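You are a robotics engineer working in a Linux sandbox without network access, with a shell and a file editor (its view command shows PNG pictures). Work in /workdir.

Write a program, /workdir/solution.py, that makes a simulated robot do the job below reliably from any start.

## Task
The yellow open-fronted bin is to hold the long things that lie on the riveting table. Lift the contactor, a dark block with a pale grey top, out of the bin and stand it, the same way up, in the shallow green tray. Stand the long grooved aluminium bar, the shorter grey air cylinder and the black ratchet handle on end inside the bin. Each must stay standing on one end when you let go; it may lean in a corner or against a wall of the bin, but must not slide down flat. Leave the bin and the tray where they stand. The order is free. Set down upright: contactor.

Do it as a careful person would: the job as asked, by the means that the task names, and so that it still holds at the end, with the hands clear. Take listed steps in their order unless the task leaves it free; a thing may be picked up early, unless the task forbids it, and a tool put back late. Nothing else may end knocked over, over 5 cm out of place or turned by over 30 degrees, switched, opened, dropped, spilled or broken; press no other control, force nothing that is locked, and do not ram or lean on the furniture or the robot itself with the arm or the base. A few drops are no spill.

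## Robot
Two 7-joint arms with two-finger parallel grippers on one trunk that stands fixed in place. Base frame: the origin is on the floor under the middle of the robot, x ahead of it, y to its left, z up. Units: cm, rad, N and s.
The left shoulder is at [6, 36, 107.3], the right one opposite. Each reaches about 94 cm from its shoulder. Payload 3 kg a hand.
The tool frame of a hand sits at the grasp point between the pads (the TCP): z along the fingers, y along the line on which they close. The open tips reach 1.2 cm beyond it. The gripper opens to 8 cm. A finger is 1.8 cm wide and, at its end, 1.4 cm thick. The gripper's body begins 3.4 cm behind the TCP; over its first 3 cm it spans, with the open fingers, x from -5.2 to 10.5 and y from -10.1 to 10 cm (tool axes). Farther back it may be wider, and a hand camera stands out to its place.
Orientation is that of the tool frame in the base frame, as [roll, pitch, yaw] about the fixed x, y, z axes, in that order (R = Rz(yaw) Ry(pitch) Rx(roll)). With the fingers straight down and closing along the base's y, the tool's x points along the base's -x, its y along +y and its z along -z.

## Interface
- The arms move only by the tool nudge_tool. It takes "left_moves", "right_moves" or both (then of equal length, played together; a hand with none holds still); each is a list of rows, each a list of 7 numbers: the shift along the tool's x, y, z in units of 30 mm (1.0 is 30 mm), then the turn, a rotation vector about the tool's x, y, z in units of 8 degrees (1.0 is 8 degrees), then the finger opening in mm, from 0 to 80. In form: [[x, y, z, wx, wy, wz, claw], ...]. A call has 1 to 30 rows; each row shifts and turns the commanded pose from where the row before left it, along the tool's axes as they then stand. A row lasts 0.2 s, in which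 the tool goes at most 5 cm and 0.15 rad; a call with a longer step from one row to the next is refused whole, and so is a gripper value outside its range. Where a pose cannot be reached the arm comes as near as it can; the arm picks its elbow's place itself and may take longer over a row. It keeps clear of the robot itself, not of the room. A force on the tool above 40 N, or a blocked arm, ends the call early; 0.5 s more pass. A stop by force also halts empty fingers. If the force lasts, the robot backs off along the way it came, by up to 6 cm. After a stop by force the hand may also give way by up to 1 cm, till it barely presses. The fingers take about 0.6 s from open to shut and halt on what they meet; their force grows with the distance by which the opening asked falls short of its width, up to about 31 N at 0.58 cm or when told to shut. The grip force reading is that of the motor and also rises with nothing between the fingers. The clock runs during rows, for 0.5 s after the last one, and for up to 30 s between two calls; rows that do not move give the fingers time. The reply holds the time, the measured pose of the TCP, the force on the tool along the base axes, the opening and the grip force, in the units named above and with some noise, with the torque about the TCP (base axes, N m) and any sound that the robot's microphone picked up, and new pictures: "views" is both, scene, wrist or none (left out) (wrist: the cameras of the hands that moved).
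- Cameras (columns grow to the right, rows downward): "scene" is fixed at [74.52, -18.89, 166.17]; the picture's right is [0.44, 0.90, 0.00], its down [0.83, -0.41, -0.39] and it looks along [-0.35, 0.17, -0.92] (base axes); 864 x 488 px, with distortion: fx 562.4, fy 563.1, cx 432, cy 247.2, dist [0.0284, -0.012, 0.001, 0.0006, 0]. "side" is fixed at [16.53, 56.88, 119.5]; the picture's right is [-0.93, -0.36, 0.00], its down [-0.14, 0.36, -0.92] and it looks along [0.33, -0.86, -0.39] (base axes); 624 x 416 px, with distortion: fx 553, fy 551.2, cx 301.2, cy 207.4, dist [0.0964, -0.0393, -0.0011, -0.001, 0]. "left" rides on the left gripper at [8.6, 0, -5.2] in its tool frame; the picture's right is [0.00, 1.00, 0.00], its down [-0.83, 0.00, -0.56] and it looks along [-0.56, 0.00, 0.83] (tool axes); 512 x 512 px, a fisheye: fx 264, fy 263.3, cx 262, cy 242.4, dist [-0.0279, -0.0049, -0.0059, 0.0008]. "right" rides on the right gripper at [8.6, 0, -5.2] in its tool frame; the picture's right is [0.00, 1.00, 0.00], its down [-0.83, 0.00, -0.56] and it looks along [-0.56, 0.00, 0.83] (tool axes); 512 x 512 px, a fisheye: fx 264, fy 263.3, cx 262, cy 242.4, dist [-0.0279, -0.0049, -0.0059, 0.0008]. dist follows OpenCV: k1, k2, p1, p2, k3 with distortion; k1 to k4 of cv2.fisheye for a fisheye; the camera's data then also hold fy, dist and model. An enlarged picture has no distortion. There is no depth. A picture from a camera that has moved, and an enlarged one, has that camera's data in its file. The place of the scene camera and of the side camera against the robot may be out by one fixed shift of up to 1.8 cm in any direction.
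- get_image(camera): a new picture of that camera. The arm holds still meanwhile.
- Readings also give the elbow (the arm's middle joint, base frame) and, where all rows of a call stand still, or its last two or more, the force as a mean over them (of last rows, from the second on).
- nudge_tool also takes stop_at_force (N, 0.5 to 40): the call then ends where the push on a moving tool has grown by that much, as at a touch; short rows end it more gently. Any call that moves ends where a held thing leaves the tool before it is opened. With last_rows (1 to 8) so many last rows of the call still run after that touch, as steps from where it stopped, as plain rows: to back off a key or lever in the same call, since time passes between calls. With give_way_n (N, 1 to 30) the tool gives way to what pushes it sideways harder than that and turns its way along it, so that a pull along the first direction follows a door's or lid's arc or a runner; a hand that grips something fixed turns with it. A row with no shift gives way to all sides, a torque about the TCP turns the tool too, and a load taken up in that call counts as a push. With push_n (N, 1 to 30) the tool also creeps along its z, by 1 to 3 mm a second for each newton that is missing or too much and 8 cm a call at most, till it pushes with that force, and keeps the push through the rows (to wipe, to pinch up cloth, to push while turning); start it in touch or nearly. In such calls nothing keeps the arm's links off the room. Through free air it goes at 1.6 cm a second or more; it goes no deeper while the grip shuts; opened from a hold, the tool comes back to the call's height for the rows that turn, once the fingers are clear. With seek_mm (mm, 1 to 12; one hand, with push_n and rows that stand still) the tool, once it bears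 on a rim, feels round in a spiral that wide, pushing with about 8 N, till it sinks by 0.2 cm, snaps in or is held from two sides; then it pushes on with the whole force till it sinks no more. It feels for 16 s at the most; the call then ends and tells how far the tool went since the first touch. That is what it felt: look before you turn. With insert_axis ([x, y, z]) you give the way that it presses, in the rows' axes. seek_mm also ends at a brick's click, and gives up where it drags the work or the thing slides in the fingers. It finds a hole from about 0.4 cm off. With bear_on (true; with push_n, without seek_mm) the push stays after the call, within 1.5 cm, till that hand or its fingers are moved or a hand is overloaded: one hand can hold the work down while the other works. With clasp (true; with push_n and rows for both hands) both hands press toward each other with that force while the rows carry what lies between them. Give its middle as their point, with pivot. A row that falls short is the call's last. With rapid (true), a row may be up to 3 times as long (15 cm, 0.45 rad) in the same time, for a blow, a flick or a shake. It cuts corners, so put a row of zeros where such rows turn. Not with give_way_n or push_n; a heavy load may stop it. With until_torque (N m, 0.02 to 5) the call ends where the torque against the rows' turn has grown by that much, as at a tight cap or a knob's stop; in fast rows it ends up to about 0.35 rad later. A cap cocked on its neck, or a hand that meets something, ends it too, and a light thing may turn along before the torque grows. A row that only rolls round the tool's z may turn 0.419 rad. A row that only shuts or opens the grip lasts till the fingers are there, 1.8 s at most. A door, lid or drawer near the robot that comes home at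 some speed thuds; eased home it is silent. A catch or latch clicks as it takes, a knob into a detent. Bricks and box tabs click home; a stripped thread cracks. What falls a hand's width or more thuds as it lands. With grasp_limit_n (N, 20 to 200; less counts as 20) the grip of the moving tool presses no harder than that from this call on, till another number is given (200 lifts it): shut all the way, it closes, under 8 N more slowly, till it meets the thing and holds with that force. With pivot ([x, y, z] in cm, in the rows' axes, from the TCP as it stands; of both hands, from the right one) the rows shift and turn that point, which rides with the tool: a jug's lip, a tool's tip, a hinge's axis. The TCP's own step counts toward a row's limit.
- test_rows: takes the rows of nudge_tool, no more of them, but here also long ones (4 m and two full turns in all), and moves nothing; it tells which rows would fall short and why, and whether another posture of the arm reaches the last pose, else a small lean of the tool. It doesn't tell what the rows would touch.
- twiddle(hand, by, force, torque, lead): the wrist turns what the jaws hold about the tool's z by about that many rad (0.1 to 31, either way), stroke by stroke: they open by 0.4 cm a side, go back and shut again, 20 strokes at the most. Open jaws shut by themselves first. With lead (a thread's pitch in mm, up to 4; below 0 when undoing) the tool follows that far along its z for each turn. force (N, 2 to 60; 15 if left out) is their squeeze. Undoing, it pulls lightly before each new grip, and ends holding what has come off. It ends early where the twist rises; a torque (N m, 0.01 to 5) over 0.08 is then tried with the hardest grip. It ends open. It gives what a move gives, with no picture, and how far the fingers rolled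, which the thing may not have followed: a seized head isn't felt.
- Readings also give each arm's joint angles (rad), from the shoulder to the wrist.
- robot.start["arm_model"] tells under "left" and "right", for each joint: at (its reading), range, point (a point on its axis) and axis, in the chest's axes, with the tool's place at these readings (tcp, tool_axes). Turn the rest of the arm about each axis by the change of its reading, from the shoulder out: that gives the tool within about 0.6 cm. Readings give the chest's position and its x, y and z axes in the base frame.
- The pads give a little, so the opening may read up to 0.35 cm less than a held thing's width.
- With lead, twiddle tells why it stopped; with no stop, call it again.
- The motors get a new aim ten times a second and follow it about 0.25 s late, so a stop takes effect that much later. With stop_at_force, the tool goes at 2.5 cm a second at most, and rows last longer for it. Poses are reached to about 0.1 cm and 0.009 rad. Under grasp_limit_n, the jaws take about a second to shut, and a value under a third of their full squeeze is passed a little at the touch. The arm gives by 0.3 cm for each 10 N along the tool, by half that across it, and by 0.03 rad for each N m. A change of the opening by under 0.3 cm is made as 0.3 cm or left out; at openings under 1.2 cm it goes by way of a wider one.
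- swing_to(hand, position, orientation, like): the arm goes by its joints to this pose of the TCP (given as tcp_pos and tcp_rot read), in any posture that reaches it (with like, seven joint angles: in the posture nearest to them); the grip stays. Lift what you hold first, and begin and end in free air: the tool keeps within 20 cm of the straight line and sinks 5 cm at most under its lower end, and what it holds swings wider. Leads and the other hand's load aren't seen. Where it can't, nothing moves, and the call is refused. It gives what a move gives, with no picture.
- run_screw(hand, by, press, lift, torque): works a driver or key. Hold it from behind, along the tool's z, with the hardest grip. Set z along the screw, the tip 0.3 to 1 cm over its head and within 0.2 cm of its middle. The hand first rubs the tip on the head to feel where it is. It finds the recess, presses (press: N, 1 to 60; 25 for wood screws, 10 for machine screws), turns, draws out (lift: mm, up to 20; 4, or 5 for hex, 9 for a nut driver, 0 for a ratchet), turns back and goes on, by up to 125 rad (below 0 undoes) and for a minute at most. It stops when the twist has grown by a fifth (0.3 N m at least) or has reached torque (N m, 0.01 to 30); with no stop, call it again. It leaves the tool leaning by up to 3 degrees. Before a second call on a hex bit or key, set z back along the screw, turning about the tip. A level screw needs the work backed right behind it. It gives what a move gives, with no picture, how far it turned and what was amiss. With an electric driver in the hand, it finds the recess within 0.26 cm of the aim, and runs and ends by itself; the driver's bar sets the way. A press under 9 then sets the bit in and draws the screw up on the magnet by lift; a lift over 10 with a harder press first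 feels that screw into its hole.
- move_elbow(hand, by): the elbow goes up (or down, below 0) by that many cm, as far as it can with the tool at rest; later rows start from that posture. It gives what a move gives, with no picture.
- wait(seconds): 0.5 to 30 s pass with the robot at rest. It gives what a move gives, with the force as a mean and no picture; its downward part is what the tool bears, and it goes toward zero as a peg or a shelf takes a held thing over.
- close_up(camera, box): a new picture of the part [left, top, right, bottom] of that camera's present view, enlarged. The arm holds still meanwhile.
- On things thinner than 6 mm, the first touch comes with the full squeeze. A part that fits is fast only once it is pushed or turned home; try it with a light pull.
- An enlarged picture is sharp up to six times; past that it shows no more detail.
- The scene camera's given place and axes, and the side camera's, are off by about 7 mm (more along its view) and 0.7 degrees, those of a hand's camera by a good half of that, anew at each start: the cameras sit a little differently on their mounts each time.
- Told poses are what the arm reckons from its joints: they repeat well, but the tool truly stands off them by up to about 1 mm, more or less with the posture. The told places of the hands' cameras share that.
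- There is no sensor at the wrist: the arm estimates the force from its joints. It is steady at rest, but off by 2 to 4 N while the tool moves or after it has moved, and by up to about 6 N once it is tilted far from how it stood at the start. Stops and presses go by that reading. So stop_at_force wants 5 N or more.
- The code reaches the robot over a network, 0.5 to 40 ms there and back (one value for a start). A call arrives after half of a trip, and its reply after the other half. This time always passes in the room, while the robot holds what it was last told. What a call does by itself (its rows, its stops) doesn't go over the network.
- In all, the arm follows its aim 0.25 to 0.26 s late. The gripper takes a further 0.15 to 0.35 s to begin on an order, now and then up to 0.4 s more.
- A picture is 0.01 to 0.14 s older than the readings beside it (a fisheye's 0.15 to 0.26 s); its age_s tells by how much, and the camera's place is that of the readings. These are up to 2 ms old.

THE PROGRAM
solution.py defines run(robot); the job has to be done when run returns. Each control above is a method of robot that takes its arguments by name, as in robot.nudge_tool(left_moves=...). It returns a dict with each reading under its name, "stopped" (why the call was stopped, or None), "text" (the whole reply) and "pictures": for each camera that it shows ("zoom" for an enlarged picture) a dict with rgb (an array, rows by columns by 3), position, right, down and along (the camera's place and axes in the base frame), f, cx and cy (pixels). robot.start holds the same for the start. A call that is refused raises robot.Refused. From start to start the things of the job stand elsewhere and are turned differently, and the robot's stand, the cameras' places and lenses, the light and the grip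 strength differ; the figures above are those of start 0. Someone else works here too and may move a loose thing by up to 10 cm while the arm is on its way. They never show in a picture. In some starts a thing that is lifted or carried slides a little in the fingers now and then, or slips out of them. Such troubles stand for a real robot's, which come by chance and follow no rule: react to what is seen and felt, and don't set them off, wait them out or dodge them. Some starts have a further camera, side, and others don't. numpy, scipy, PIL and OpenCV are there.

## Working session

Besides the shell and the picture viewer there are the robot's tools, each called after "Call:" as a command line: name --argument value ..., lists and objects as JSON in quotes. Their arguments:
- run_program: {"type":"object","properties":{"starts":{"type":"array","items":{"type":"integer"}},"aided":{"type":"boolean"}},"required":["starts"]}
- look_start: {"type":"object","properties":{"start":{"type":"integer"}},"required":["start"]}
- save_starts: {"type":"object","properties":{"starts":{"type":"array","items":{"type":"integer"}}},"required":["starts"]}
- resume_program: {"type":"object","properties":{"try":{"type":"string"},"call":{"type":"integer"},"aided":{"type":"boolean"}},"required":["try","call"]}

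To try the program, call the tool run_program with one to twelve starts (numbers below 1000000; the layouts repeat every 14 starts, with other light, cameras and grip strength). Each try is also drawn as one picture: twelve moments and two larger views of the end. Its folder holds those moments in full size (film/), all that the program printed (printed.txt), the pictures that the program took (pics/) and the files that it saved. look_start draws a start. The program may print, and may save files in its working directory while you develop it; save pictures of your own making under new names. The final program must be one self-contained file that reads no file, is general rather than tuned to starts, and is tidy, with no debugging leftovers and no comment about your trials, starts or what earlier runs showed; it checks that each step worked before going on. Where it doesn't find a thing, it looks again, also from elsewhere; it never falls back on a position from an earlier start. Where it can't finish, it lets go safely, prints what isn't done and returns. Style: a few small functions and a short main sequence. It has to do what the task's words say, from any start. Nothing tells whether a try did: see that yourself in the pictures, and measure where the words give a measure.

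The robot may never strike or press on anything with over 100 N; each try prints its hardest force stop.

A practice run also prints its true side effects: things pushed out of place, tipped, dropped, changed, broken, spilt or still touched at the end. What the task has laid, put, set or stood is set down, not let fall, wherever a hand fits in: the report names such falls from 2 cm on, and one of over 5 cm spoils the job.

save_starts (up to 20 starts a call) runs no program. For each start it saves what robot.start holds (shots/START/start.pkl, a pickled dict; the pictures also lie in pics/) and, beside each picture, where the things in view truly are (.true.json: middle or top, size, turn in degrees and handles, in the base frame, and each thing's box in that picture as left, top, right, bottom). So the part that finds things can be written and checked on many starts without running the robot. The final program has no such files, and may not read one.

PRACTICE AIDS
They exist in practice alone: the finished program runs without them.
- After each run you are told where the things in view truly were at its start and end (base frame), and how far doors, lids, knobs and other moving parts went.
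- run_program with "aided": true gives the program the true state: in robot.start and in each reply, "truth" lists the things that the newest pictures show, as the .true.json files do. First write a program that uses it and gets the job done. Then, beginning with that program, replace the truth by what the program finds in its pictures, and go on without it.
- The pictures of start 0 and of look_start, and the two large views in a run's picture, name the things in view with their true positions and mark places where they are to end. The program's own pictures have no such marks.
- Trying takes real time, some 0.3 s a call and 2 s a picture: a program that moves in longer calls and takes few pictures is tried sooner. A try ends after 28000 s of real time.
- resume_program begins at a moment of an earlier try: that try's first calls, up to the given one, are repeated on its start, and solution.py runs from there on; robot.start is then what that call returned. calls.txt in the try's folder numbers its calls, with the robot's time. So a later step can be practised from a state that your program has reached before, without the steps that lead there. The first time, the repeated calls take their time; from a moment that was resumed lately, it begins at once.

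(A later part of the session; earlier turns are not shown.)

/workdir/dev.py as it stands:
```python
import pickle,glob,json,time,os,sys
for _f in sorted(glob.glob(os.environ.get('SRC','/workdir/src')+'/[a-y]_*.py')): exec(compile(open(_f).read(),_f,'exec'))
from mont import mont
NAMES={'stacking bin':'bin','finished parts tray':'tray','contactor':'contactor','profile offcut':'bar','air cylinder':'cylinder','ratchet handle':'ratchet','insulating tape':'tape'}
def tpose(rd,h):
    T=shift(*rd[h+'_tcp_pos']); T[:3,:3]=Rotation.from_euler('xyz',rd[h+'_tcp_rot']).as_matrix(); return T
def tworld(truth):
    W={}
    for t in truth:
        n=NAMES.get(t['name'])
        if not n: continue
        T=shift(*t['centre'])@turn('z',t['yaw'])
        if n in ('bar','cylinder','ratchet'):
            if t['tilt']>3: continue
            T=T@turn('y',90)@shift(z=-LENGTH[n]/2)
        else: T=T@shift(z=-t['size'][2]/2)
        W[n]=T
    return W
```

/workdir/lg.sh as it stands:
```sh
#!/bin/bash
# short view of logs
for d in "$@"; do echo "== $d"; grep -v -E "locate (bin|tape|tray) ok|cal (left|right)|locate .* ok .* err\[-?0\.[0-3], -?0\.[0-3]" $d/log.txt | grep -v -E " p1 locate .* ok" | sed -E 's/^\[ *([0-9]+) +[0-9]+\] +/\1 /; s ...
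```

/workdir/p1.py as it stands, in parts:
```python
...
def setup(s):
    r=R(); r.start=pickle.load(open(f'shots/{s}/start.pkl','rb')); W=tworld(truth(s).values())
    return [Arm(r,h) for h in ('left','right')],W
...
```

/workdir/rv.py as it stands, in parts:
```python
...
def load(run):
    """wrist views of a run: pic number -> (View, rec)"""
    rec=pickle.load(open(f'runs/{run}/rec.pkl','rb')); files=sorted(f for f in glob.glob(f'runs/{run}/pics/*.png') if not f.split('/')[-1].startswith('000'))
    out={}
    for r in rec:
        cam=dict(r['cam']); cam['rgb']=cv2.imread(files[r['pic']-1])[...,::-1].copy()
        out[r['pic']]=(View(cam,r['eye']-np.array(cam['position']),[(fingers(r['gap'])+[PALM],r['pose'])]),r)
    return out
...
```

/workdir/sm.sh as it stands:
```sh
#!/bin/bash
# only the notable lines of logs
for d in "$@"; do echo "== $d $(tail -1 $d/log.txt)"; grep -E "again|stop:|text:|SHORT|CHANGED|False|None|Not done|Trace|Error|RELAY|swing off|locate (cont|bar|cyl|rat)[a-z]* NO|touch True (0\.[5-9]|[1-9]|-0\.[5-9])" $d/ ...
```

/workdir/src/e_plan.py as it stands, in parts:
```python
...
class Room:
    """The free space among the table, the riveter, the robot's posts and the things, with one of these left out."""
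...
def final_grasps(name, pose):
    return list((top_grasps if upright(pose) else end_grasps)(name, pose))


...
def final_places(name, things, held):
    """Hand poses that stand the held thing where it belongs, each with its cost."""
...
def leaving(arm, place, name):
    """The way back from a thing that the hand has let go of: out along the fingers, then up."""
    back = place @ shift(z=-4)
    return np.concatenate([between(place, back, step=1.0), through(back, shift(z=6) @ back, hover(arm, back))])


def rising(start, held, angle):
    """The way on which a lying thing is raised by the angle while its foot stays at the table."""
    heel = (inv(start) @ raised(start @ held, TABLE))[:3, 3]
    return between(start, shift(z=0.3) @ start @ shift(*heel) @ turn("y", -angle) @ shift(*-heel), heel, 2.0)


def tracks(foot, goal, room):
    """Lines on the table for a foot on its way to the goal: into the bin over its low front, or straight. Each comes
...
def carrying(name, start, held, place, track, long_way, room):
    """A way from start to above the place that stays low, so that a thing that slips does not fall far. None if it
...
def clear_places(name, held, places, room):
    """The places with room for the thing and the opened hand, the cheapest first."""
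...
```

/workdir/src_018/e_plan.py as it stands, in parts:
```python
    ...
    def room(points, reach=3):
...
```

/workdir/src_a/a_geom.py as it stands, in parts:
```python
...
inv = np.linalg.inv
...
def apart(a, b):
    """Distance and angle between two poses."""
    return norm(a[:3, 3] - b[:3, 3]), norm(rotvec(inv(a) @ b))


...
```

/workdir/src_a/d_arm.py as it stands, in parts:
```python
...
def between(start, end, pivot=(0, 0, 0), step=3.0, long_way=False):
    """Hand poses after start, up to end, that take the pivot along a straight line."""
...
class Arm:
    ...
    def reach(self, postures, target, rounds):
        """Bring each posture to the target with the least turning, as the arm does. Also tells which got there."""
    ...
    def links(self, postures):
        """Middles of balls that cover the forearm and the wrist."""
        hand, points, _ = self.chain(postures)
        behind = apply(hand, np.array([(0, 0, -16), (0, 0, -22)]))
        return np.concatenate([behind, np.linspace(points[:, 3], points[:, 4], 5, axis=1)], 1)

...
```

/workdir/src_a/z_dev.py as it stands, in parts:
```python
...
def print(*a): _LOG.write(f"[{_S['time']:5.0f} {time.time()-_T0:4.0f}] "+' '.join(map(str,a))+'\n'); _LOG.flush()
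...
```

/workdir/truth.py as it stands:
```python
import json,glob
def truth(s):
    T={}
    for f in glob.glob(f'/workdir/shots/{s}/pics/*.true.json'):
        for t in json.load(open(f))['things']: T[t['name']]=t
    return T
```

Call:
run_program --starts '[5,7,8,19,0,3,10,11]' --aided true

```text
start 5: the program ran to its end; ended at 428 s after 179 calls; force stops 0; side effects: none; picture: runs/019_start5/film.png
truly, at the start (base frame, cm): contactor middle [70.8, 10.0, 79.0], turned -135.0 degrees; done tray top [68.6, -13.0, 75.3], turned -136.0 degrees; air cylinder middle [40.5, -19.1, 76.3], turned 145.0 degrees; profile offcut middle [53.4, 16.5, 76.5], turned -137.0 degrees; ratchet handle middle [49.6, -1.9, 76.1], turned -96.0 degrees; spin riveter air valve middle [60.6, -42.7, 81.1], turned to 0.0 degrees (shut 0.0, open 90.0); finished parts tray middle [68.6, -13.0, 76.8], turned -136.0 degrees; stacking bin middle [72.2, 8.6, 81.2], turned -135.0 degrees; spin riveter peening head middle [86.3, -49.5, 98.9], slid to 0.0 (shut 0.0, open 6.0); insulating tape middle [84.2, 20.6, 75.9], turned -135.0 degrees; spin riveter loading slide middle [85.1, -50.6, 79.7], slid to 0.0 (shut 0.0, open 14.0)
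truly, at the end (base frame, cm): contactor middle [66.8, -15.1, 78.9], turned 134.0 degrees; done tray top [68.6, -13.0, 75.3], turned -136.0 degrees; air cylinder middle [68.2, 12.6, 81.4], turned -135.0 degrees; bin top [72.2, 8.6, 75.4], turned -135.0 degrees; profile offcut middle [78.4, 7.1, 84.3], turned 56.0 degrees; ratchet handle middle [71.1, 7.3, 83.2], turned 57.0 degrees; spin riveter air valve middle [60.6, -42.7, 81.1], turned to 0.0 degrees (shut 0.0, open 90.0)
truly, parts that move: spin riveter air valve turns from 0 (shut) to 90 (open) degrees: 0 at the start, 0 to 0 on the way, 0 at the end; spin riveter peening head slides from 0 (shut) to 60 (open) mm: 0 at the start, 0 to 0 on the way, 0 at the end; spin riveter loading slide slides from 0 (shut) to 140 (open) mm: 0 at the start, 0 to 0 on the way, 0 at the end

start 7: the program ran to its end; ended at 608 s after 226 calls; force stops 0; side effects: none; picture: runs/019_start7/film.png
truly, at the start (base frame, cm): contactor middle [67.1, 6.3, 79.0], turned -135.0 degrees; done tray top [53.7, -16.4, 75.3], turned 47.0 degrees; air cylinder middle [31.0, -8.4, 76.3], turned 115.0 degrees; bin top [68.5, 4.9, 75.4], turned -135.0 degrees; profile offcut middle [50.9, 13.4, 76.5], turned -122.0 degrees; ratchet handle middle [41.0, -0.5, 76.1], turned 111.0 degrees; finished parts tray middle [53.7, -16.4, 76.8], turned 47.0 degrees; spin riveter air valve middle [64.1, -39.1, 81.1], turned to 0.0 degrees (shut 0.0, open 90.0); stacking bin middle [68.5, 4.9, 81.2], turned -135.0 degrees; insulating tape middle [80.5, 16.9, 75.9], turned -135.0 degrees
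truly, at the end (base frame, cm): contactor middle [53.4, -16.5, 78.9], turned -134.0 degrees; done tray top [53.7, -16.4, 75.3], turned 47.0 degrees; air cylinder middle [64.6, 8.7, 81.4], turned -135.0 degrees; bin top [68.5, 4.9, 75.4], turned -135.0 degrees; profile offcut middle [74.8, 3.3, 84.3], turned 46.0 degrees; ratchet handle middle [70.1, 5.9, 83.2], turned 46.0 degrees; stacking bin middle [68.5, 4.9, 81.2], turned -135.0 degrees; insulating tape middle [80.5, 16.9, 75.9], turned -135.0 degrees; finished parts tray middle [53.7, -16.4, 76.8], turned 47.0 degrees
truly, parts that move: spin riveter air valve turns from 0 (shut) to 90 (open) degrees: 0 at the start, 0 to 0 on the way, 0 at the end

start 8: the program ran to its end; ended at 294 s after 131 calls; force stops 0; side effects: none; picture: runs/019_start8/film.png
truly, at the start (base frame, cm): contactor middle [79.6, 11.7, 79.0], turned -135.0 degrees; done tray top [63.3, -20.7, 75.3], turned 70.0 degrees; air cylinder middle [40.8, -16.6, 76.3], turned -17.0 degrees; profile offcut middle [67.2, 21.3, 76.5], turned -135.0 degrees; ratchet handle middle [64.5, 2.7, 76.1], turned -117.0 degrees; finished parts tray middle [63.3, -20.7, 76.8], turned 70.0 degrees; spin riveter air valve middle [67.6, -42.7, 81.1], turned to 0.0 degrees (shut 0.0, open 90.0); stacking bin middle [81.0, 10.3, 81.2], turned -135.0 degrees; spin riveter peening head middle [93.3, -49.5, 98.9], slid to 0.0 (shut 0.0, open 6.0)
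truly, at the end (base frame, cm): contactor middle [63.1, -20.1, 78.9], turned 159.0 degrees; done tray top [63.3, -20.7, 75.3], turned 70.0 degrees; air cylinder middle [76.8, 14.5, 81.4], turned -135.0 degrees; bin top [81.1, 10.4, 75.4], turned -135.0 degrees; profile offcut middle [82.3, 4.4, 84.3], turned -143.0 degrees; ratchet handle middle [79.8, 9.2, 83.2], turned -144.0 degrees; spin riveter air valve middle [67.6, -42.7, 81.1], turned to 0.0 degrees (shut 0.0, open 90.0)
truly, parts that move: spin riveter air valve turns from 0 (shut) to 90 (open) degrees: 0 at the start, 0 to 0 on the way, 0 at the end; spin riveter peening head slides from 0 (shut) to 60 (open) mm: 0 at the start, 0 to 0 on the way, 0 at the end; spin riveter loading slide slides from 0 (shut) to 140 (open) mm: 0 at the start, 0 to 0 on the way, 0 at the end

start 19: the program ran to its end; ended at 487 s after 211 calls; force stops 0; side effects: none; picture: runs/019_start19/film.png
truly, at the start (base frame, cm): contactor middle [70.8, 10.0, 79.0], turned -135.0 degrees; done tray top [68.6, -13.0, 75.3], turned -136.0 degrees; air cylinder middle [40.5, -19.1, 76.3], turned 145.0 degrees; bin top [72.2, 8.6, 75.4], turned -135.0 degrees; profile offcut middle [53.4, 16.5, 76.5], turned -137.0 degrees; ratchet handle middle [49.6, -1.9, 76.1], turned -96.0 degrees; spin riveter air valve middle [60.6, -42.7, 81.1], turned to 0.0 degrees (shut 0.0, open 90.0); finished parts tray middle [68.6, -13.0, 76.8], turned -136.0 degrees; stacking bin middle [72.2, 8.6, 81.2], turned -135.0 degrees; insulating tape middle [84.2, 20.6, 75.9], turned -135.0 degrees
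truly, at the end (base frame, cm): contactor middle [66.7, -14.5, 78.9], turned 134.0 degrees; done tray top [68.6, -13.0, 75.3], turned -136.0 degrees; air cylinder middle [67.9, 12.6, 81.4], turned -135.0 degrees; bin top [72.2, 8.6, 75.4], turned -135.0 degrees; profile offcut middle [78.2, 6.8, 84.3], turned 70.0 degrees; ratchet handle middle [71.0, 7.2, 83.2], turned 69.0 degrees; spin riveter air valve middle [60.6, -42.7, 81.1], turned to 0.0 degrees (shut 0.0, open 90.0)
truly, parts that move: spin riveter air valve turns from 0 (shut) to 90 (open) degrees: 0 at the start, 0 to 0 on the way, 0 at the end; spin riveter loading slide slides from 0 (shut) to 140 (open) mm: 0 at the start, 0 to 0 on the way, 0 at the end; spin riveter peening head slides from 0 (shut) to 60 (open) mm: 0 at the start, 0 to 0 on the way, 0 at the end

start 0: the program ran to its end; ended at 288 s after 132 calls; force stops 0; side effects: none; picture: runs/019_start0/film.png
truly, at the start (base frame, cm): contactor middle [68.4, 0.5, 79.0], turned -135.0 degrees; done tray top [57.3, -26.3, 75.3], turned -63.0 degrees; air cylinder middle [37.8, -17.1, 76.3], turned 151.0 degrees; bin top [69.8, -0.9, 75.4], turned -135.0 degrees; profile offcut middle [56.0, 10.1, 76.5], turned -135.0 degrees; ratchet handle middle [41.1, -10.7, 76.1], turned -49.0 degrees; spin riveter air valve middle [64.1, -46.2, 81.1], turned to 0.0 degrees (shut 0.0, open 90.0); finished parts tray middle [57.3, -26.3, 76.8], turned -63.0 degrees; stacking bin middle [69.8, -0.9, 81.2], turned -135.0 degrees; insulating tape middle [81.8, 11.1, 75.9], turned -135.0 degrees; spin riveter peening head middle [89.8, -53.0, 98.9], slid to 0.0 (shut 0.0, open 6.0)
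truly, at the end (base frame, cm): contactor middle [57.6, -26.2, 78.9], turned 177.0 degrees; done tray top [57.3, -26.3, 75.3], turned -63.0 degrees; air cylinder middle [65.6, 3.2, 81.4], turned -135.0 degrees; bin top [69.8, -0.9, 75.4], turned -135.0 degrees; profile offcut middle [71.5, -6.9, 84.3], turned -141.0 degrees; ratchet handle middle [68.7, -2.1, 83.2], turned -141.0 degrees; spin riveter air valve middle [64.1, -46.2, 81.1], turned to 0.0 degrees (shut 0.0, open 90.0)
truly, parts that move: spin riveter air valve turns from 0 (shut) to 90 (open) degrees: 0 at the start, 0 to 0 on the way, 0 at the end; spin riveter peening head slides from 0 (shut) to 60 (open) mm: 0 at the start, 0 to 0 on the way, 0 at the end; spin riveter loading slide slides from 0 (shut) to 140 (open) mm: 0 at the start, 0 to 0 on the way, 0 at the end

start 3: the program ran to its end; ended at 1318 s after 471 calls; force stops 0; side effects: none; picture: runs/019_start3/film.png
truly, at the start (base frame, cm): contactor middle [56.1, 11.8, 79.0], turned -45.0 degrees; done tray top [76.4, 6.4, 75.3], turned -140.0 degrees; air cylinder middle [78.1, -17.8, 76.3], turned 44.0 degrees; bin top [57.5, 13.2, 75.4], turned -45.0 degrees; profile offcut middle [43.4, 4.4, 76.5], turned 146.0 degrees; ratchet handle middle [67.6, -11.8, 76.1], turned -127.0 degrees; stacking bin middle [57.5, 13.2, 81.2], turned -45.0 degrees; insulating tape middle [45.5, 25.2, 75.9], turned -45.0 degrees; finished parts tray middle [76.4, 6.4, 76.8], turned -140.0 degrees
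truly, at the end (base frame, cm): contactor middle [74.8, 4.6, 78.9], turned -51.0 degrees; done tray top [76.4, 6.4, 75.3], turned -140.0 degrees; air cylinder middle [53.6, 9.1, 81.4], turned -45.0 degrees; bin top [57.5, 13.2, 75.4], turned -45.0 degrees; profile offcut middle [59.3, 19.4, 84.3], turned 142.0 degrees; ratchet handle middle [59.2, 12.1, 83.2], turned 143.0 degrees; insulating tape middle [45.5, 25.2, 75.9], turned -45.0 degrees
truly, parts that move: spin riveter air valve turns from 0 (shut) to 90 (open) degrees: 0 at the start, 0 to 0 on the way, 0 at the end

start 10: the program ran to its end; ended at 748 s after 238 calls; force stops 0; side effects: tape was pushed out of place; picture: runs/019_start10/film.png
truly, at the start (base frame, cm): contactor middle [73.5, 5.7, 79.0], turned -135.0 degrees; done tray top [61.1, -21.4, 75.3], turned -158.0 degrees; air cylinder middle [48.1, -17.4, 76.3], turned 33.0 degrees; profile offcut middle [77.7, 27.4, 76.5], turned 139.0 degrees; ratchet handle middle [52.8, -4.5, 76.1], turned 47.0 degrees; finished parts tray middle [61.1, -21.4, 76.8], turned -158.0 degrees; stacking bin middle [75.0, 4.2, 81.2], turned -135.0 degrees; spin riveter air valve middle [71.2, -39.1, 81.1], turned to 0.0 degrees (shut 0.0, open 90.0); insulating tape middle [87.0, 16.3, 75.9], turned -135.0 degrees
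truly, at the end (base frame, cm): contactor middle [61.2, -21.0, 78.9], turned 173.0 degrees; done tray top [61.1, -21.4, 75.3], turned -158.0 degrees; air cylinder middle [71.2, 8.5, 81.4], turned -135.0 degrees; bin top [74.9, 4.2, 75.4], turned -135.0 degrees; profile offcut middle [87.4, 19.5, 76.5], turned 3.0 degrees; ratchet handle middle [75.8, 6.0, 83.2], turned 97.0 degrees
truly, parts that move: spin riveter air valve turns from 0 (shut) to 90 (open) degrees: 0 at the start, 0 to 0 on the way, 0 at the end; spin riveter loading slide slides from 0 (shut) to 140 (open) mm: 0 at the start, 0 to 0 on the way, 0 at the end; spin riveter peening head slides from 0 (shut) to 60 (open) mm: 0 at the start, 0 to 0 on the way, 0 at the end

start 11: the program ran to its end; ended at 256 s after 108 calls; force stops 0; side effects: none; picture: runs/019_start11/film.png
truly, at the start (base frame, cm): contactor middle [63.6, -4.2, 79.0], turned -135.0 degrees; done tray top [55.8, -32.0, 75.3], turned 43.0 degrees; air cylinder middle [35.6, -24.2, 76.3], turned -45.0 degrees; bin top [65.1, -5.6, 75.4], turned -135.0 degrees; profile offcut middle [46.5, -5.3, 76.5], turned 150.0 degrees; ratchet handle middle [36.9, -14.3, 76.1], turned 109.0 degrees; spin riveter air valve middle [64.1, -46.2, 81.1], turned to 0.0 degrees (shut 0.0, open 90.0); finished parts tray middle [55.8, -32.0, 76.8], turned 43.0 degrees; stacking bin middle [65.1, -5.6, 81.2], turned -135.0 degrees; spin riveter peening head middle [89.8, -53.0, 98.9], slid to 0.0 (shut 0.0, open 6.0)
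truly, at the end (base frame, cm): contactor middle [55.4, -32.1, 78.9], turned -48.0 degrees; done tray top [55.8, -32.0, 75.3], turned 43.0 degrees; air cylinder middle [60.7, -1.7, 81.4], turned -135.0 degrees; bin top [65.1, -5.6, 75.4], turned -135.0 degrees; profile offcut middle [66.7, -11.9, 84.3], turned -148.0 degrees; ratchet handle middle [66.2, -4.5, 83.2], turned -148.0 degrees; spin riveter air valve middle [64.1, -46.2, 81.1], turned to 0.0 degrees (shut 0.0, open 90.0); finished parts tray middle [55.8, -32.0, 76.8], turned 43.0 degrees
truly, parts that move: spin riveter air valve turns from 0 (shut) to 90 (open) degrees: 0 at the start, 0 to 0 on the way, 0 at the end; spin riveter peening head slides from 0 (shut) to 60 (open) mm: 0 at the start, 0 to 0 on the way, 0 at the end; spin riveter loading slide slides from 0 (shut) to 140 (open) mm: 0 at the start, 0 to 0 on the way, 0 at the end
```

```bash
cd /workdir; ./sm.sh runs/019_start{5,7,8,19,0,11}
```

```text
== runs/019_start5 [  428 1473] END
4 PLAN ('contactor', 'left', 'RELAY', 0.2)
102 p13 locate contactor NO 0.52/0.17 d12 err[-0.3, 0.2, 0.3] yaw-1.3
227 p35 locate cylinder NO 0.51/0.33 d16 err[0.3, -0.1, 0.1] yaw-3.1
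227 AGAIN: the cylinder is not where it was
277 stop: row 7 (right hand): the held thing left the tool; the comma [[43.23, -12.55, 82.48]]
278 AGAIN: the cylinder slipped out
337 stop: row 12 (right hand): the held thing left the tool; the comm [[47.69, -5.18, 83.25]]
338 AGAIN: the cylinder slipped out
== runs/019_start7 [  608 2017] END
56 p5 locate contactor NO 0.00/0.00 d12 err[-0.1, -0.1, -0.1] yaw-0.2
95 AGAIN: the bar has to be taken another way
184 stop: row 22 (right hand): the held thing left the tool; the comm [[50.11, 5.79, 89.13]]
184 AGAIN: the ratchet slipped out
224 stop: row 4 (left hand): the held thing left the tool [[51.59, 15.49, 82.45]]
224 AGAIN: the ratchet slipped out
322 stop: row 14 (right hand): the held thing left the tool; the comm [[40.2, -2.56, 83.71]]
323 AGAIN: the cylinder slipped out
381 stop: row 15 (right hand): the held thing left the tool; the comm [[47.01, 2.53, 83.76]]
382 AGAIN: the cylinder slipped out
389 PLAN ('cylinder', 'left', 'RELAY', 0.0)
445 stop: row 5 (left hand): the held thing left the tool [[45.62, 0.85, 78.96]]
446 AGAIN: the cylinder slipped out
502 p58 held cylinder 0.80 a2.9 s0.1 | 0.81 a3.1 s0.1 | CHANGED gap2.7 z8.2 err[-0.2, -0.1, -0.1] yaw-0.3 tilt65
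514 AGAIN: the cylinder could not be set down in its place
578 p64 held cylinder 0.85 a3.7 s-0.1 | 0.85 a3.7 s-0.1 | CHANGED gap2.7 z8.2 err[-0.1, -0.0, 0.1] yaw-0.5 tilt64
608 AGAIN: there is no free way for the arm
608 AGAIN: there is no free way for the arm
608 AGAIN: there is no free way for the arm
608 AGAIN: there is no free way for the arm
608 AGAIN: there is no free way for the arm
608 AGAIN: there is no free way for the arm
608 AGAIN: there is no free way for the arm
608 AGAIN: there is no free way for the arm
608 AGAIN: there is no free way for the arm
608 AGAIN: there is no free way for the arm
608 AGAIN: there is no free way for the arm
608 AGAIN: there is no free way for the arm
608 AGAIN: there is no free way for the arm
608 AGAIN: there is no free way for the arm
608 AGAIN: there is no free way for the arm
608 AGAIN: there is no free way for the arm
608 AGAIN: there is no free way for the arm
608 AGAIN: there is no free way for the arm
608 AGAIN: there is no free way for the arm
== runs/019_start8 [  294 1026] END
137 p21 locate ratchet NO 0.39/0.33 d11 err[-0.5, 0.3, 0.0] yaw-5.2
192 stop: row 15 (left hand): the held thing left the tool; the comma [[48.76, -7.27, 83.67]]
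193 AGAIN: the cylinder slipped out
228 AGAIN: the cylinder has to be taken another way
== runs/019_start19 [  487 1620] END
33 AGAIN: the contactor has to be taken another way
53 AGAIN: the contactor has to be taken another way
57 PLAN ('contactor', 'left', 'RELAY', 0.2)
244 stop: row 22 (left hand): the held thing left the tool; the comma [[57.62, 14.33, 94.12]]
245 AGAIN: the ratchet slipped out
287 p38 held ratchet 1.28 a-3.5 s-0.3 | 1.29 a-3.5 s-0.4 | CHANGED gap1.17 z4.4 err[0.0, -0.1, 0.3] yaw-0.5 tilt101
342 stop: row 6 (left hand): the held thing left the tool [[41.29, -19.9, 80.94]]
343 AGAIN: the cylinder slipped out
401 stop: row 17 (right hand): the held thing left the tool; the comm [[52.91, 0.35, 83.1]]
402 AGAIN: the cylinder slipped out
== runs/019_start0 [  288 1016] END
122 PLAN ('ratchet', 'left', 'RELAY', 0.6)
157 p21 locate ratchet NO 0.65/0.35 d12 err[-0.2, 0.3, 0.0] yaw-0.2
164 p23 held ratchet 0.91 a-3.1 s-0.0 | 0.99 a-3.6 s-0.1 | CHANGED gap2.58 z9.5 err[0.0, 0.1, 0.2] yaw0.1
== runs/019_start11 [  256  894] END
```

```bash
cd /workdir; ./lg.sh runs/019_start10 | cut -c1-130; ./sm.sh runs/019_start3
```

```text
== runs/019_start10
5 PLAN ('contactor', 'left', 'final', 0.2, [0.5, 0.6, -0.1, 1.4, -0.2, 1.1, -1.8])
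38 p2 locate bar ok 0.81/0.64 d38 err[0.2, 0.4, -0.0] 
38 Starting the step again: the contactor has to be taken another way
38 PLAN ('contactor', 'left', 'final', 0.0, [0.6, 0.6, -0.2, 1.4, -0.0, 1.1, -1.9])
64 picked gap 3.39 q [0.5, 0.9, -0.1, 1.4, -0.0, 0.8, -1.9]
64 way 23 top 14.6 at [27.7  8.7]
70 p7 held contactor  gap3.39 z14.6 err[0.0, 0.1, -0.1] 
74 p8 held contactor  gap3.39 z5.9 err[0.0, 0.1, -0.1] 
82 touch True -0.1
83 p9 held contactor  gap3.39 z0.2 err[0.1, 0.1, -0.1] yaw-0.4 tilt1
90 p10 stands contactor True 1.24 err[0.1, 0.1, -0.0] 
90 PLAN ('bar', 'left', 'final', 0, [0.7, 0.3, -0.8, 2.0, 1.4, 0.7, 1.4])
116 picked gap 3.01 q [0.5, 0.8, -0.5, 1.9, 1.9, 0.7, 0.9]
116 way 47 top 8.8 at [-3.2  5.6]
123 stop: nudge_tool stopped in row 20 (left hand): the held thing left the tool; the comma [[82.2, 29.77, 89.49]]
124 Starting the step again: the bar slipped out
132 PLAN ('bar', 'left', 'RELAY', 0.0, [0.1, 0.6, -0.0, 1.4, 0.0, 1.2, -2.1])
153 p16 locate bar ok 1.13/0.49 d33 err[-0.1, 0.4, 0.0] 
163 p18 locate bar ok 0.88/0.29 d14 err[1.0, 1.8, 0.0] 
163 Starting the step again: the bar has to be taken another way
168 PLAN ('bar', 'left', 'RELAY', 3.0, [0.1, 0.6, -0.0, 1.4, 0.0, 1.2, -2.1])
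198 p22 locate bar ok 1.21/1.14 d9 err[0.2, 0.7, 0.0] 
198 picked gap 3.01 q [0.1, 1.3, 0.0, 0.8, -0.0, 1.1, -2.0]
198 way 10 top 3.6 at [-11.5  -5.3]
203 p23 held bar 1.08 a-0.3 s0.4 | 1.11 a-0.2 s0.4 |  gap3.01 z3.4 err[-0.0, 0.1, 0.0] 
209 touch True 0.04
209 p24 held bar 1.21 a0.4 s0.1 | 1.25 a0.3 s0.1 |  gap3.01 z1.5 err[-0.0, 0.1, 0.1] 
216 p25 stands bar True 1.28 err[-0.0, 0.1, 0.0] 
216 PLAN ('bar', 'left', 'final', 0, [0.5, 0.6, -0.7, 1.6, 1.2, 1.3, 1.2])
242 picked gap 3.01 q [0.3, 1.0, -0.5, 1.5, 1.5, 1.1, 0.9]
242 way 46 top 7.7 at [-3.2  5.6]
251 stop: nudge_tool stopped in row 26 (left hand): the held thing left the tool; the comma [[77.89, 20.37, 95.18]]
252 Starting the step again: the bar slipped out
258 PLAN ('ratchet', 'right', 'RELAY', 0.0, [0.1, 0.1, 0.5, 2.1, -0.0, 0.9, -0.2])
309 picked gap 2.59 q [0.3, 0.6, 0.3, 2.2, -0.4, 0.4, 0.0]
309 way 21 top 3.1 at [20.1 -2.2]
313 p35 held ratchet 0.92 a0.0 s-0.1 | 0.93 a-3.5 s-0.1 |  gap2.59 z3.2 err[-0.0, 0.1, -0.1] 
318 p36 held ratchet 0.72 a-4.3 s-0.1 | 0.77 a-0.3 s-0.1 |  gap2.59 z3.1 err[-0.1, 0.0, -0.1] yaw-0.5 tilt1
324 touch True -0.07
325 p37 held ratchet 0.80 a2.7 s-0.3 | 0.85 a-0.4 s-0.1 |  gap2.59 z1.0 err[-0.1, -0.0, -0.0] 
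331 p38 stands ratchet True 1.32 err[-0.1, -0.0, 0.0] 
331 PLAN ('ratchet', 'right', 'final', 0, [0.1, -0.1, 0.7, 2.5, -1.1, 0.7, -1.2])
357 p42 locate ratchet ok 1.12/0.75 d10 err[-0.4, 0.0, 0.0] 
357 picked gap 1.18 q [0.2, 0.6, 0.6, 2.3, -1.9, 0.9, -0.5]
357 way 49 top 7.4 at [-1.8  0.2]
374 p43 held ratchet 1.39 a-4.4 s-0.4 | 1.40 a-4.5 s-0.4 | CHANGED gap1.18 z7.4 err[0.1, 0.0, 0.2] yaw12.7 tilt85
374 way 12 top 7.7 at [-1.8  0.2]
378 p44 held ratchet 1.40 a-0.0 s-0.5 | 1.40 a-0.1 s-0.5 |  gap1.18 z7.3 err[0.0, 0.0, 0.3] yaw12.7 tilt85
382 p45 held ratchet 1.37 a0.3 s-0.5 | 1.38 a0.2 s-0.5 |  gap1.18 z1.9 err[0.0, 0.0, 0.3] yaw-30.9 tilt86
388 touch True 0.27
388 p46 held ratchet 1.23 a1.2 s-0.5 | 1.25 a-0.0 s-0.5 |  gap1.18 z0.7 err[0.1, -0.0, 0.2] yaw-15.9 tilt86
394 p47 stands ratchet True 1.04 err[0.6, -0.2, 0.0] 
394 PLAN ('cylinder', 'left', 'RELAY', 0.0, [0.8, 0.4, 0.1, 1.6, -0.1, 1.1, -1.6])
432 p48 locate cylinder ok 0.80/0.48 d33 err[0.1, 0.5, 0.1] 
439 p49 locate cylinder ok 1.02/0.52 d18 err[-0.0, 0.4, 0.1] 
445 p50 locate cylinder ok 1.02/0.77 d13 err[0.0, 0.4, 0.1] 
452 p51 locate cylinder ok 0.78/0.43 d10 err[0.1, 0.5, 0.0] 
452 picked gap 2.69 q [0.8, 0.8, 0.1, 1.7, -0.1, 0.7, -1.6]
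452 way 33 top 6.5 at [14. -9.]
461 p52 held cylinder 0.71 a-1.4 s0.0 | 0.86 a2.3 s0.2 |  gap2.69 z3.4 err[-0.1, 0.1, 0.1] 
465 p53 held cylinder 0.73 a4.3 s0.2 | 0.73 a4.3 s0.2 |  gap2.69 z3.4 err[-0.1, -0.1, 0.1] 
471 touch True 0.04
471 p54 held cylinder 0.71 a4.9 s0.2 | 0.71 a4.9 s0.2 | CHANGED gap2.69 z1.0 err[-0.1, -0.1, 0.2] 
471 way 4 top 3.4 at [14. -9.]
475 stop: nudge_tool stopped in row 4 (left hand): the held thing left the tool; the comman [[55.36, -2.05, 79.0]]
476 stop: nudge_tool stopped in row 1 (left hand): the held thing left the tool; the comman [[55.36, -2.06, 79.0]]
476 Starting the step again: the cylinder slipped out
484 p55 locate cylinder ok 0.65/0.56 d102 err[0.1, 0.4, 0.1] 
484 PLAN ('cylinder', 'left', 'final', 0, [1.3, 0.3, -0.5, 1.9, -0.7, 1.1, -1.2])
516 p56 locate cylinder ok 0.83/0.40 d36 err[-0.0, 0.4, 0.1] 
542 picked gap 2.69 q [1.2, 0.8, -0.4, 1.8, -0.7, 0.8, -0.9]
542 way 33 top 8.5 at [ 0.  -5.8]
554 p60 held cylinder 0.66 a3.3 s0.0 | 0.69 a7.2 s0.1 | CHANGED gap2.69 z7.5 err[0.0, 0.2, 0.0] yaw0.7 tilt81
554 way 9 top 7.8 at [ 0.  -5.8]
558 p61 held cylinder 0.36 a-9.8 s0.0 | 0.62 a6.2 s0.0 | CHANGED gap2.69 z2.9 err[-0.2, 0.3, -0.0] yaw0.5 tilt92
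577 Starting the step again: the cylinder could not be set down in its place
586 PLAN ('cylinder', 'left', 'final', 0, [1.3, 0.3, -0.5, 1.9, -0.7, 1.1, -1.2])
642 picked gap 2.69 q [1.2, 0.8, -0.4, 1.8, -0.7, 0.7, -0.9]
642 way 33 top 8.5 at [ 0.  -5.8]
654 p67 held cylinder 0.65 a3.2 s0.0 | 0.66 a3.5 s0.0 | CHANGED gap2.69 z7.4 err[0.0, 0.2, -0.0] yaw0.4 tilt82
654 way 12 top 15.0 at [ 0.  -5.8]
657 p68 held cylinder 0.58 a-0.0 s0.0 | 0.59 a-0.0 s0.0 |  gap2.69 z9.5 err[-0.1, 0.2, 0.0] yaw0.4 tilt82
662 p69 held cylinder 0.69 a-1.6 s0.0 | 0.71 a-1.2 s0.1 |  gap2.69 z15.0 err[-0.1, 0.2, 0.0] yaw-60.0 tilt92
674 touch True 0.06
674 p70 held cylinder  gap2.69 z0.5 err[-0.1, 0.2, -0.0] yaw-55.8 tilt92
680 p71 stands cylinder True 0.64 err[-0.2, 0.4, -0.0] 
680 PLAN None
714 PLAN None
748 p73 stands contactor True 1.17 err[0.1, 0.1, -0.0] 
748 p73 stands ratchet True 0.75 err[0.6, -0.2, 0.0] 
748 p73 stands cylinder True 0.83 err[-0.2, 0.4, -0.0] 
748 Not done: the bar is not seen standing in its place
748 END
== runs/019_start3 [ 1318 4304] END
49 p5 locate contactor NO 0.00/0.00 d12 err[0.0, -0.0, -0.1] yaw-0.6
145 stop: row 8 (right hand): the held thing left the tool; the comma [[68.36, -16.73, 81.78]]
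146 AGAIN: the ratchet slipped out
208 PLAN ('cylinder', 'right', 'RELAY', 0.0)
295 AGAIN: the cylinder could not be set down in its place
351 AGAIN: the cylinder could not be set down in its place
407 AGAIN: the cylinder could not be set down in its place
457 AGAIN: the cylinder could not be set down in its place
507 AGAIN: the cylinder could not be set down in its place
561 AGAIN: the cylinder could not be set down in its place
612 AGAIN: the cylinder could not be set down in its place
669 AGAIN: the cylinder could not be set down in its place
723 AGAIN: the cylinder could not be set down in its place
774 AGAIN: the cylinder could not be set down in its place
823 AGAIN: the cylinder could not be set down in its place
878 AGAIN: the cylinder could not be set down in its place
932 AGAIN: the cylinder could not be set down in its place
981 AGAIN: the cylinder could not be set down in its place
1033 AGAIN: the cylinder could not be set down in its place
1083 AGAIN: the cylinder could not be set down in its place
1134 AGAIN: the cylinder could not be set down in its place
1185 AGAIN: the cylinder could not be set down in its place
1236 AGAIN: the cylinder could not be set down in its place
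```

View /workdir/runs/019_start10/film.png

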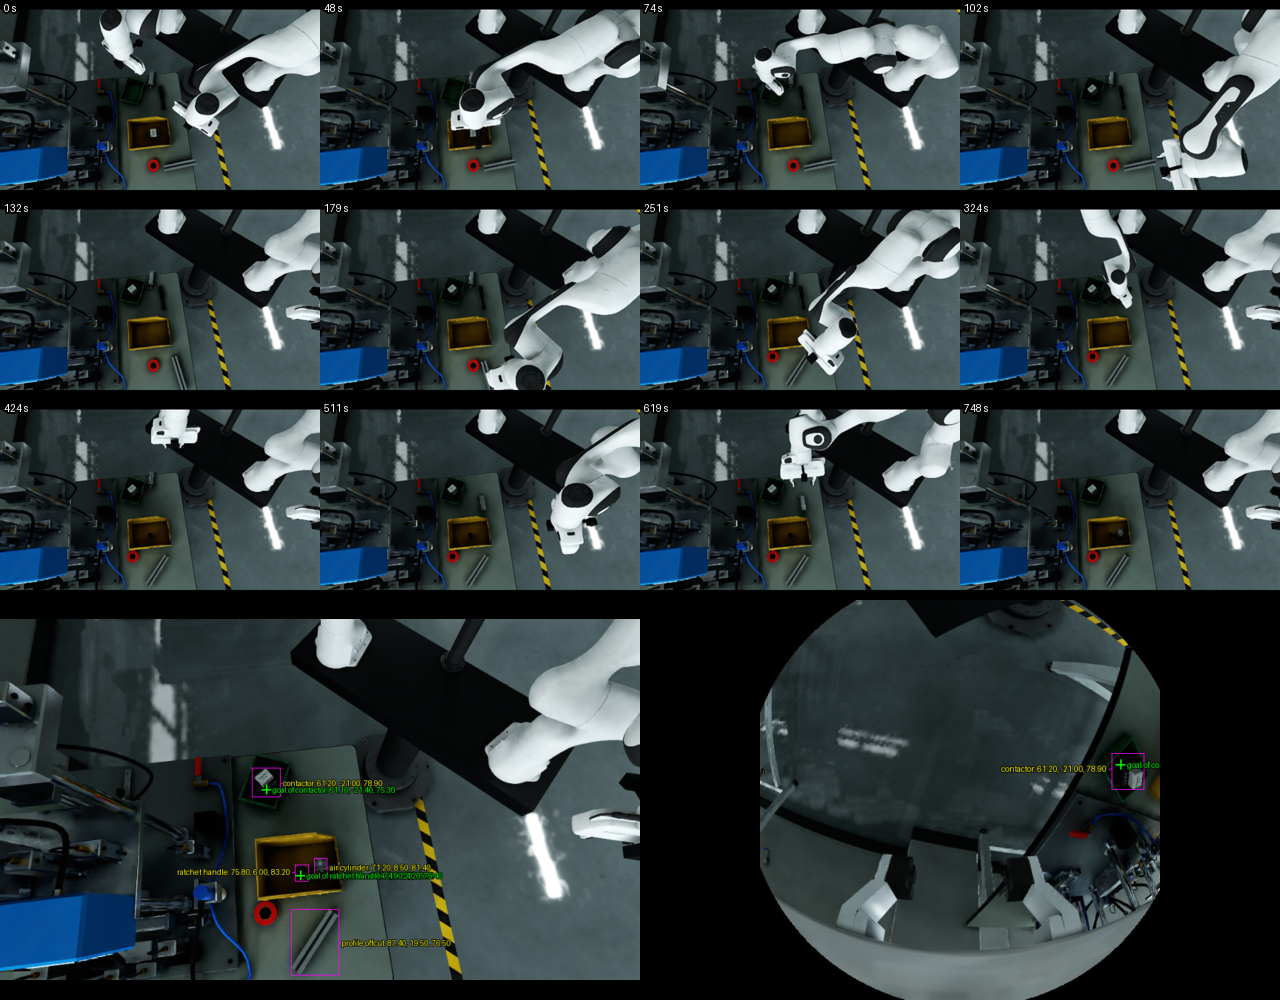

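```bash
cd /workdir; ls runs/019_start10 runs/019_start10/pics | head -40 | tr '\n' ' '; grep -E "tape" runs/019_start10/log.txt; cat mont.py; cat runs/019_start10/printed.txt | head; sed -n 30,50p runs/019_start10/calls.txt
```

```text
runs/019_start10: calls.txt film film.png log.txt pics printed.txt rec.pkl solution.py  runs/019_start10/pics: 000_left.json 000_left.png 000_right.json 000_right.png 000_scene.json 000_scene.png 000_side.json 000_side.png 003_scene.json 003_scene.png 009_left.json 009_left.png 013_left.json 013_left.png 016_left.json 016_left.png 018_left.json 018_left.png 022_left.json 022_left.png 026_left.json 026_left.png 030_left.json 030_left.png 035_left.json 035_left.png 039_left.json 039_left.png 047_left.json [    5   38]   p1 locate tape ok 1.31/0.00 d98 
[   38  154]   p2 locate tape ok 1.23/0.00 d37 err[-0.0, 0.3] yaw-23.0 tilt0
[   49  190]   p3 locate tape ok 1.18/0.00 d36 err[-0.1, 0.3] yaw52.1 tilt0
[  102  363]   p11 locate tape ok 1.20/0.00 d42 err[0.1, 0.1] yaw51.5 tilt0
[  153  515]   p16 locate tape ok 1.27/0.00 d40 err[-0.2, 0.4] yaw-37.9 tilt0
[  181  599]   p19 locate tape ok 1.22/0.00 d39 err[-0.2, 0.5] yaw58.0 tilt0
[  224  734]   p26 locate tape ok 1.22/0.00 d41 err[0.1, -0.1] yaw38.8 tilt0
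import sys,cv2,numpy as np
def mont(ims,out,cols=3,w=560,gamma=0.6):
    T=[]
    for im in ims:
        if isinstance(im,str): im=cv2.imread(im)
        h=int(im.shape[0]*w/im.shape[1]); im=cv2.resize(im,(w,h),interpolation=cv2.INTER_CUBIC if im.shape[1]<w else cv2.INTER_AREA)
        T.append((255*(im/255.)**gamma).astype(np.uint8))
    while len(T)%cols: T.append(np.zeros_like(T[0]))
    R=[]
    for i in range(0,len(T),cols):
        H=max(t.shape[0] for t in T[i:i+cols])
        R.append(np.hstack([np.pad(t,((0,H-t.shape[0]),(0,0),(0,0))) for t in T[i:i+cols]]))
    cv2.imwrite(out,np.vstack(R))
if __name__=='__main__':
    mont(sys.argv[4:],sys.argv[1],int(sys.argv[2]),int(sys.argv[3]))
30 88.7 s get_image
31 90.0 s nudge_tool
32 95.5 s swing_to
33 98.0 s swing_to
34 100.4 s swing_to
35 101.5 s nudge_tool
36 101.6 s get_image
37 106.6 s nudge_tool
38 106.7 s get_image
39 110.7 s nudge_tool
40 110.7 s get_image
41 114.1 s nudge_tool
42 116.2 s nudge_tool
43 116.2 s get_image
44 123.2 s nudge_tool
45 124.0 s nudge_tool
46 125.7 s nudge_tool
47 127.6 s nudge_tool
48 130.4 s swing_to
49 132.4 s swing_to
50 132.4 s get_image
```

```bash
cd /workdir; ./lg.sh runs/019_start3 | cut -c1-150 | awk '$1>=208 && $1<=360' | grep -v locate;  ./lg.sh runs/019_start3 | cut -c1-150 | awk '$1>=1230' | grep -v locate; ./lg.sh runs/019_start7 | cut -c1-150 | awk '$1>=450' | grep -v locate | head -20
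```

```text
208 p30 stands ratchet True 1.01 err[-0.1, -0.0, 0.0] 
208 PLAN ('cylinder', 'right', 'RELAY', 0.0, [0.1, 0.6, 0.1, 1.4, -0.1, 1.2, -0.5])
243 picked gap 2.7 q [0.2, 1.0, 0.1, 1.4, -0.1, 0.8, -0.5]
243 way 17 top 3.4 at [38. -5.]
249 p35 held cylinder 0.84 a-1.0 s0.0 | 0.88 a-1.3 s0.1 |  gap2.7 z3.4 err[-0.1, -0.1, 0.1] 
253 p36 held cylinder 0.87 a0.6 s-0.1 | 0.88 a0.8 s-0.1 |  gap2.7 z3.4 err[0.1, -0.1, 0.0] 
259 touch True 0.01
260 p37 held cylinder 0.96 a0.2 s-0.1 | 0.98 a0.1 s-0.1 |  gap2.7 z1.4 err[0.1, -0.1, 0.0] 
266 p38 stands cylinder True 0.74 err[0.1, -0.1, 0.1] 
266 PLAN ('cylinder', 'right', 'final', 0, [-0.2, 0.8, 0.9, 1.5, -1.4, 1.3, -1.3])
290 picked gap 2.7 q [-0.0, 1.1, 0.7, 1.4, -1.6, 1.1, -1.0]
295 Starting the step again: the cylinder could not be set down in its place
303 PLAN ('cylinder', 'right', 'final', 0, [-0.2, 0.8, 0.9, 1.5, -1.4, 1.3, -1.3])
345 picked gap 2.7 q [-0.0, 1.1, 0.7, 1.4, -1.6, 1.2, -1.0]
351 Starting the step again: the cylinder could not be set down in its place
360 PLAN ('cylinder', 'right', 'final', 0, [-0.2, 0.8, 0.9, 1.5, -1.4, 1.4, -1.3])
== runs/019_start3
1230 picked gap 2.7 q [0.0, 1.1, 0.6, 1.4, -1.5, 1.2, -1.0]
1236 Starting the step again: the cylinder could not be set down in its place
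1244 PLAN ('cylinder', 'right', 'final', 0, [-0.2, 0.8, 0.9, 1.4, -1.4, 1.4, -1.2])
1281 picked gap 2.7 q [-0.0, 1.2, 0.7, 1.4, -1.6, 1.3, -1.0]
1281 way 34 top 7.9 at [ 0.  -5.8]
1292 p138 held cylinder 0.64 a1.6 s-0.0 | 0.66 a2.8 s0.1 |  gap2.7 z5.5 err[0.0, -0.0, 0.0] yaw-0.2 tilt69
1298 p139 held cylinder 0.59 a2.3 s-0.0 | 0.59 a2.3 s-0.0 |  gap2.7 z4.8 err[-0.0, -0.0, -0.0] yaw-61.9 tilt89
1307 touch True 0.03
1308 p140 held cylinder  gap2.7 z0.5 err[-0.1, -0.1, -0.0] yaw-9.9 tilt89
1314 p141 stands cylinder True 0.59 err[-0.1, 0.0, -0.0] 
1318 p142 stands ratchet True 0.89 err[-0.1, -0.0, 0.0] 
1318 p142 stands cylinder True 0.47 err[-0.1, 0.0, -0.0] 
1318 p142 stands bar True 0.77 err[0.0, -0.0, -0.0] 
1318 p142 stands contactor True 1.03 err[-0.0, -0.1, -0.0] 
1318 END
== runs/019_start7
454 PLAN ('cylinder', 'right', 'final', 1.2, [0.5, 0.4, 0.3, 1.7, -0.2, 1.5, -0.1])
492 picked gap 2.7 q [0.5, 0.8, 0.3, 1.8, -0.3, 1.1, 0.0]
492 way 29 top 8.0 at [ 0.  -5.8]
502 p58 held cylinder 0.80 a2.9 s0.1 | 0.81 a3.1 s0.1 | CHANGED gap2.7 z8.2 err[-0.2, -0.1, -0.1] yaw-0.3 tilt65
514 Starting the step again: the cylinder could not be set down in its place
522 PLAN ('cylinder', 'right', 'final', 1.2, [0.5, 0.4, 0.4, 1.7, -0.2, 1.5, -0.1])
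568 picked gap 2.7 q [0.5, 0.8, 0.3, 1.8, -0.3, 1.1, 0.1]
568 way 29 top 8.1 at [ 0.  -5.8]
578 p64 held cylinder 0.85 a3.7 s-0.1 | 0.85 a3.7 s-0.1 | CHANGED gap2.7 z8.2 err[-0.1, -0.0, 0.1] yaw-0.5 tilt64
578 way 14 top 15.0 at [ 0.  -5.8]
583 p65 held cylinder 0.91 a-0.7 s-0.2 | 0.91 a-0.7 s-0.2 |  gap2.7 z13.4 err[-0.1, 0.0, 0.2] yaw-0.6 tilt64
590 p66 held cylinder 0.46 a-8.2 s-0.1 | 0.71 a-1.5 s-0.1 |  gap2.7 z15.0 err[-0.1, 0.0, 0.0] yaw-57.2 tilt93
602 touch True 0.14
602 p67 held cylinder  gap2.7 z0.6 err[-0.1, 0.1, 0.1] yaw39.2 tilt93
608 p68 stands cylinder True 0.54 err[-0.2, 0.4, -0.0] 
608 Starting the step again: there is no free way for the arm
608 Starting the step again: there is no free way for the arm
608 Starting the step again: there is no free way for the arm
608 Starting the step again: there is no free way for the arm
```

```bash
cd /workdir; cat > p13.py <<'E'
from p1 import *
run,pic=sys.argv[1],int(sys.argv[2]); q=np.array(eval(sys.argv[3])); s=int(run.split('start')[1])
arms,_=setup(s); rec=[r for r in pickle.load(open(f'runs/{run}/rec.pkl','rb')) if r['pic']==pic][0]
arm=[a for a in arms if a.side==rec['side']][0]; W=rec['things']; n='cylinder'
g=min(final_grasps(n,W[n]),key=lambda g:sum(apart(g.pose,rec['pose']))); held=inv(g.pose)@g.foot
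q=arm.reach(q[None],rec['pose'],10)[0]; room=Room(W,n,.12)
pl=clear_places(n,held,final_places(n,W,held),room); print(len(pl),q.round(2),arm.low.round(2),arm.high.round(2))
start=rec['pose']
for cost,place in pl[:1]:
 for angle in (90,70,35,0):
  rise=rising(start,held,angle)
  for tr in tracks((start@held)[:3,3],(place@held)[:3,3],room):
    c=carrying(n,rise[-1],held,place,tr,False,room)
    if c is None: print(angle,tr[1:],'blocked'); continue
    path=np.concatenate([rise,c,between(c[-1],place),leaving(arm,place,n)[3:]]); p=q; T=[];ok=[]
    for pose in path:
        p,th=arm.reach(p,pose,2); T.append(p[0]); ok.append(th[0])
    T=np.array(T); sl=np.minimum(T-arm.low,arm.high-T)
    fr=room(arm.links(T),11).reshape(len(T),-1).min(1)-6
    print(angle,len(tr[0]),tr[1:],len(path),'miss',np.flatnonzero(~np.array(ok))[:3],'slack',sl.min().round(2),sl.min(0).argmin(),sl.min(1).argmin(),'free',fr.min().round(1),fr.argmin())
E
grep -B3 "picked" runs/019_start3/log.txt | grep -A1 -E "^\[  290"  | head -3; python3 p13.py 019_start3 42 "[-0.0, 1.1, 0.7, 1.4, -1.6, 1.1, -1.0]"
```

```text
[  290 1007]   p42 locate cylinder ok 0.91/0.74 d10 err[0.0, -0.0, 0.0] yaw-0.1 tilt0
[  290 1007]   picked gap 2.7 q [-0.0, 1.1, 0.7, 1.4, -1.6, 1.1, -1.0]
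--
1 [[-0.02  1.11  0.65  1.41 -1.61  1.14 -1.01]] [-2.86 -1.73 -2.86  0.1  -2.86 -0.58 -3.65] [2.86 1.73 2.86 3.04 2.86 3.12 2.08]
90 4 (1, 0) 54 miss [10 11 12] slack 0.0 5 33 free 2.9 0
90 4 (2, 0) 54 miss [10 11 12] slack 0.0 5 36 free 2.9 0
90 4 (3, 0) 53 miss [10 11 12] slack 0.0 5 40 free 2.9 0
90 2 (1, 0) 49 miss [10 11 12] slack 0.0 5 38 free 2.9 0
90 2 (1, 15) 57 miss [10 11 12] slack 0.0 5 46 free 2.9 0
70 4 (1, 0) 51 miss [10 11 12] slack 0.0 5 30 free 2.9 0
70 4 (2, 0) 51 miss [10 11 12] slack 0.0 5 34 free 2.9 0
70 4 (3, 0) 50 miss [10 11 12] slack 0.0 5 40 free 2.9 0
70 2 (1, 0) 47 miss [10 11 12] slack 0.0 5 38 free 2.9 0
70 2 (1, 15) 55 miss [10 11 12] slack 0.0 1 21 free -9.7 49
35 4 (1, 0) 46 miss [22 23 24] slack 0.0 5 24 free 2.9 0
35 4 (2, 0) 46 miss [26 27 28] slack 0.0 5 29 free 2.9 0
35 4 (3, 0) 45 miss [28 29 30] slack 0.0 5 35 free 2.9 0
35 2 (1, 0) 42 miss [28 29 30] slack 0.0 5 31 free 2.9 0
35 2 (1, 15) 50 miss [34 35 36] slack 0.0 5 40 free 2.9 0
0 4 (1, 0) 43 miss [19 20 21] slack 0.32 4 22 free 2.2 1
0 4 (2, 0) 43 miss [23 24 25] slack 0.28 6 27 free 2.2 1
0 4 (3, 0) 41 miss [30] slack 0.27 6 33 free 2.2 1
0 2 (1, 0) 38 miss [24 25 26] slack 0.16 6 30 free 2.2 1
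0 2 (1, 15) 46 miss [30 31 32] slack 0.0 6 37 free 2.2 1
```

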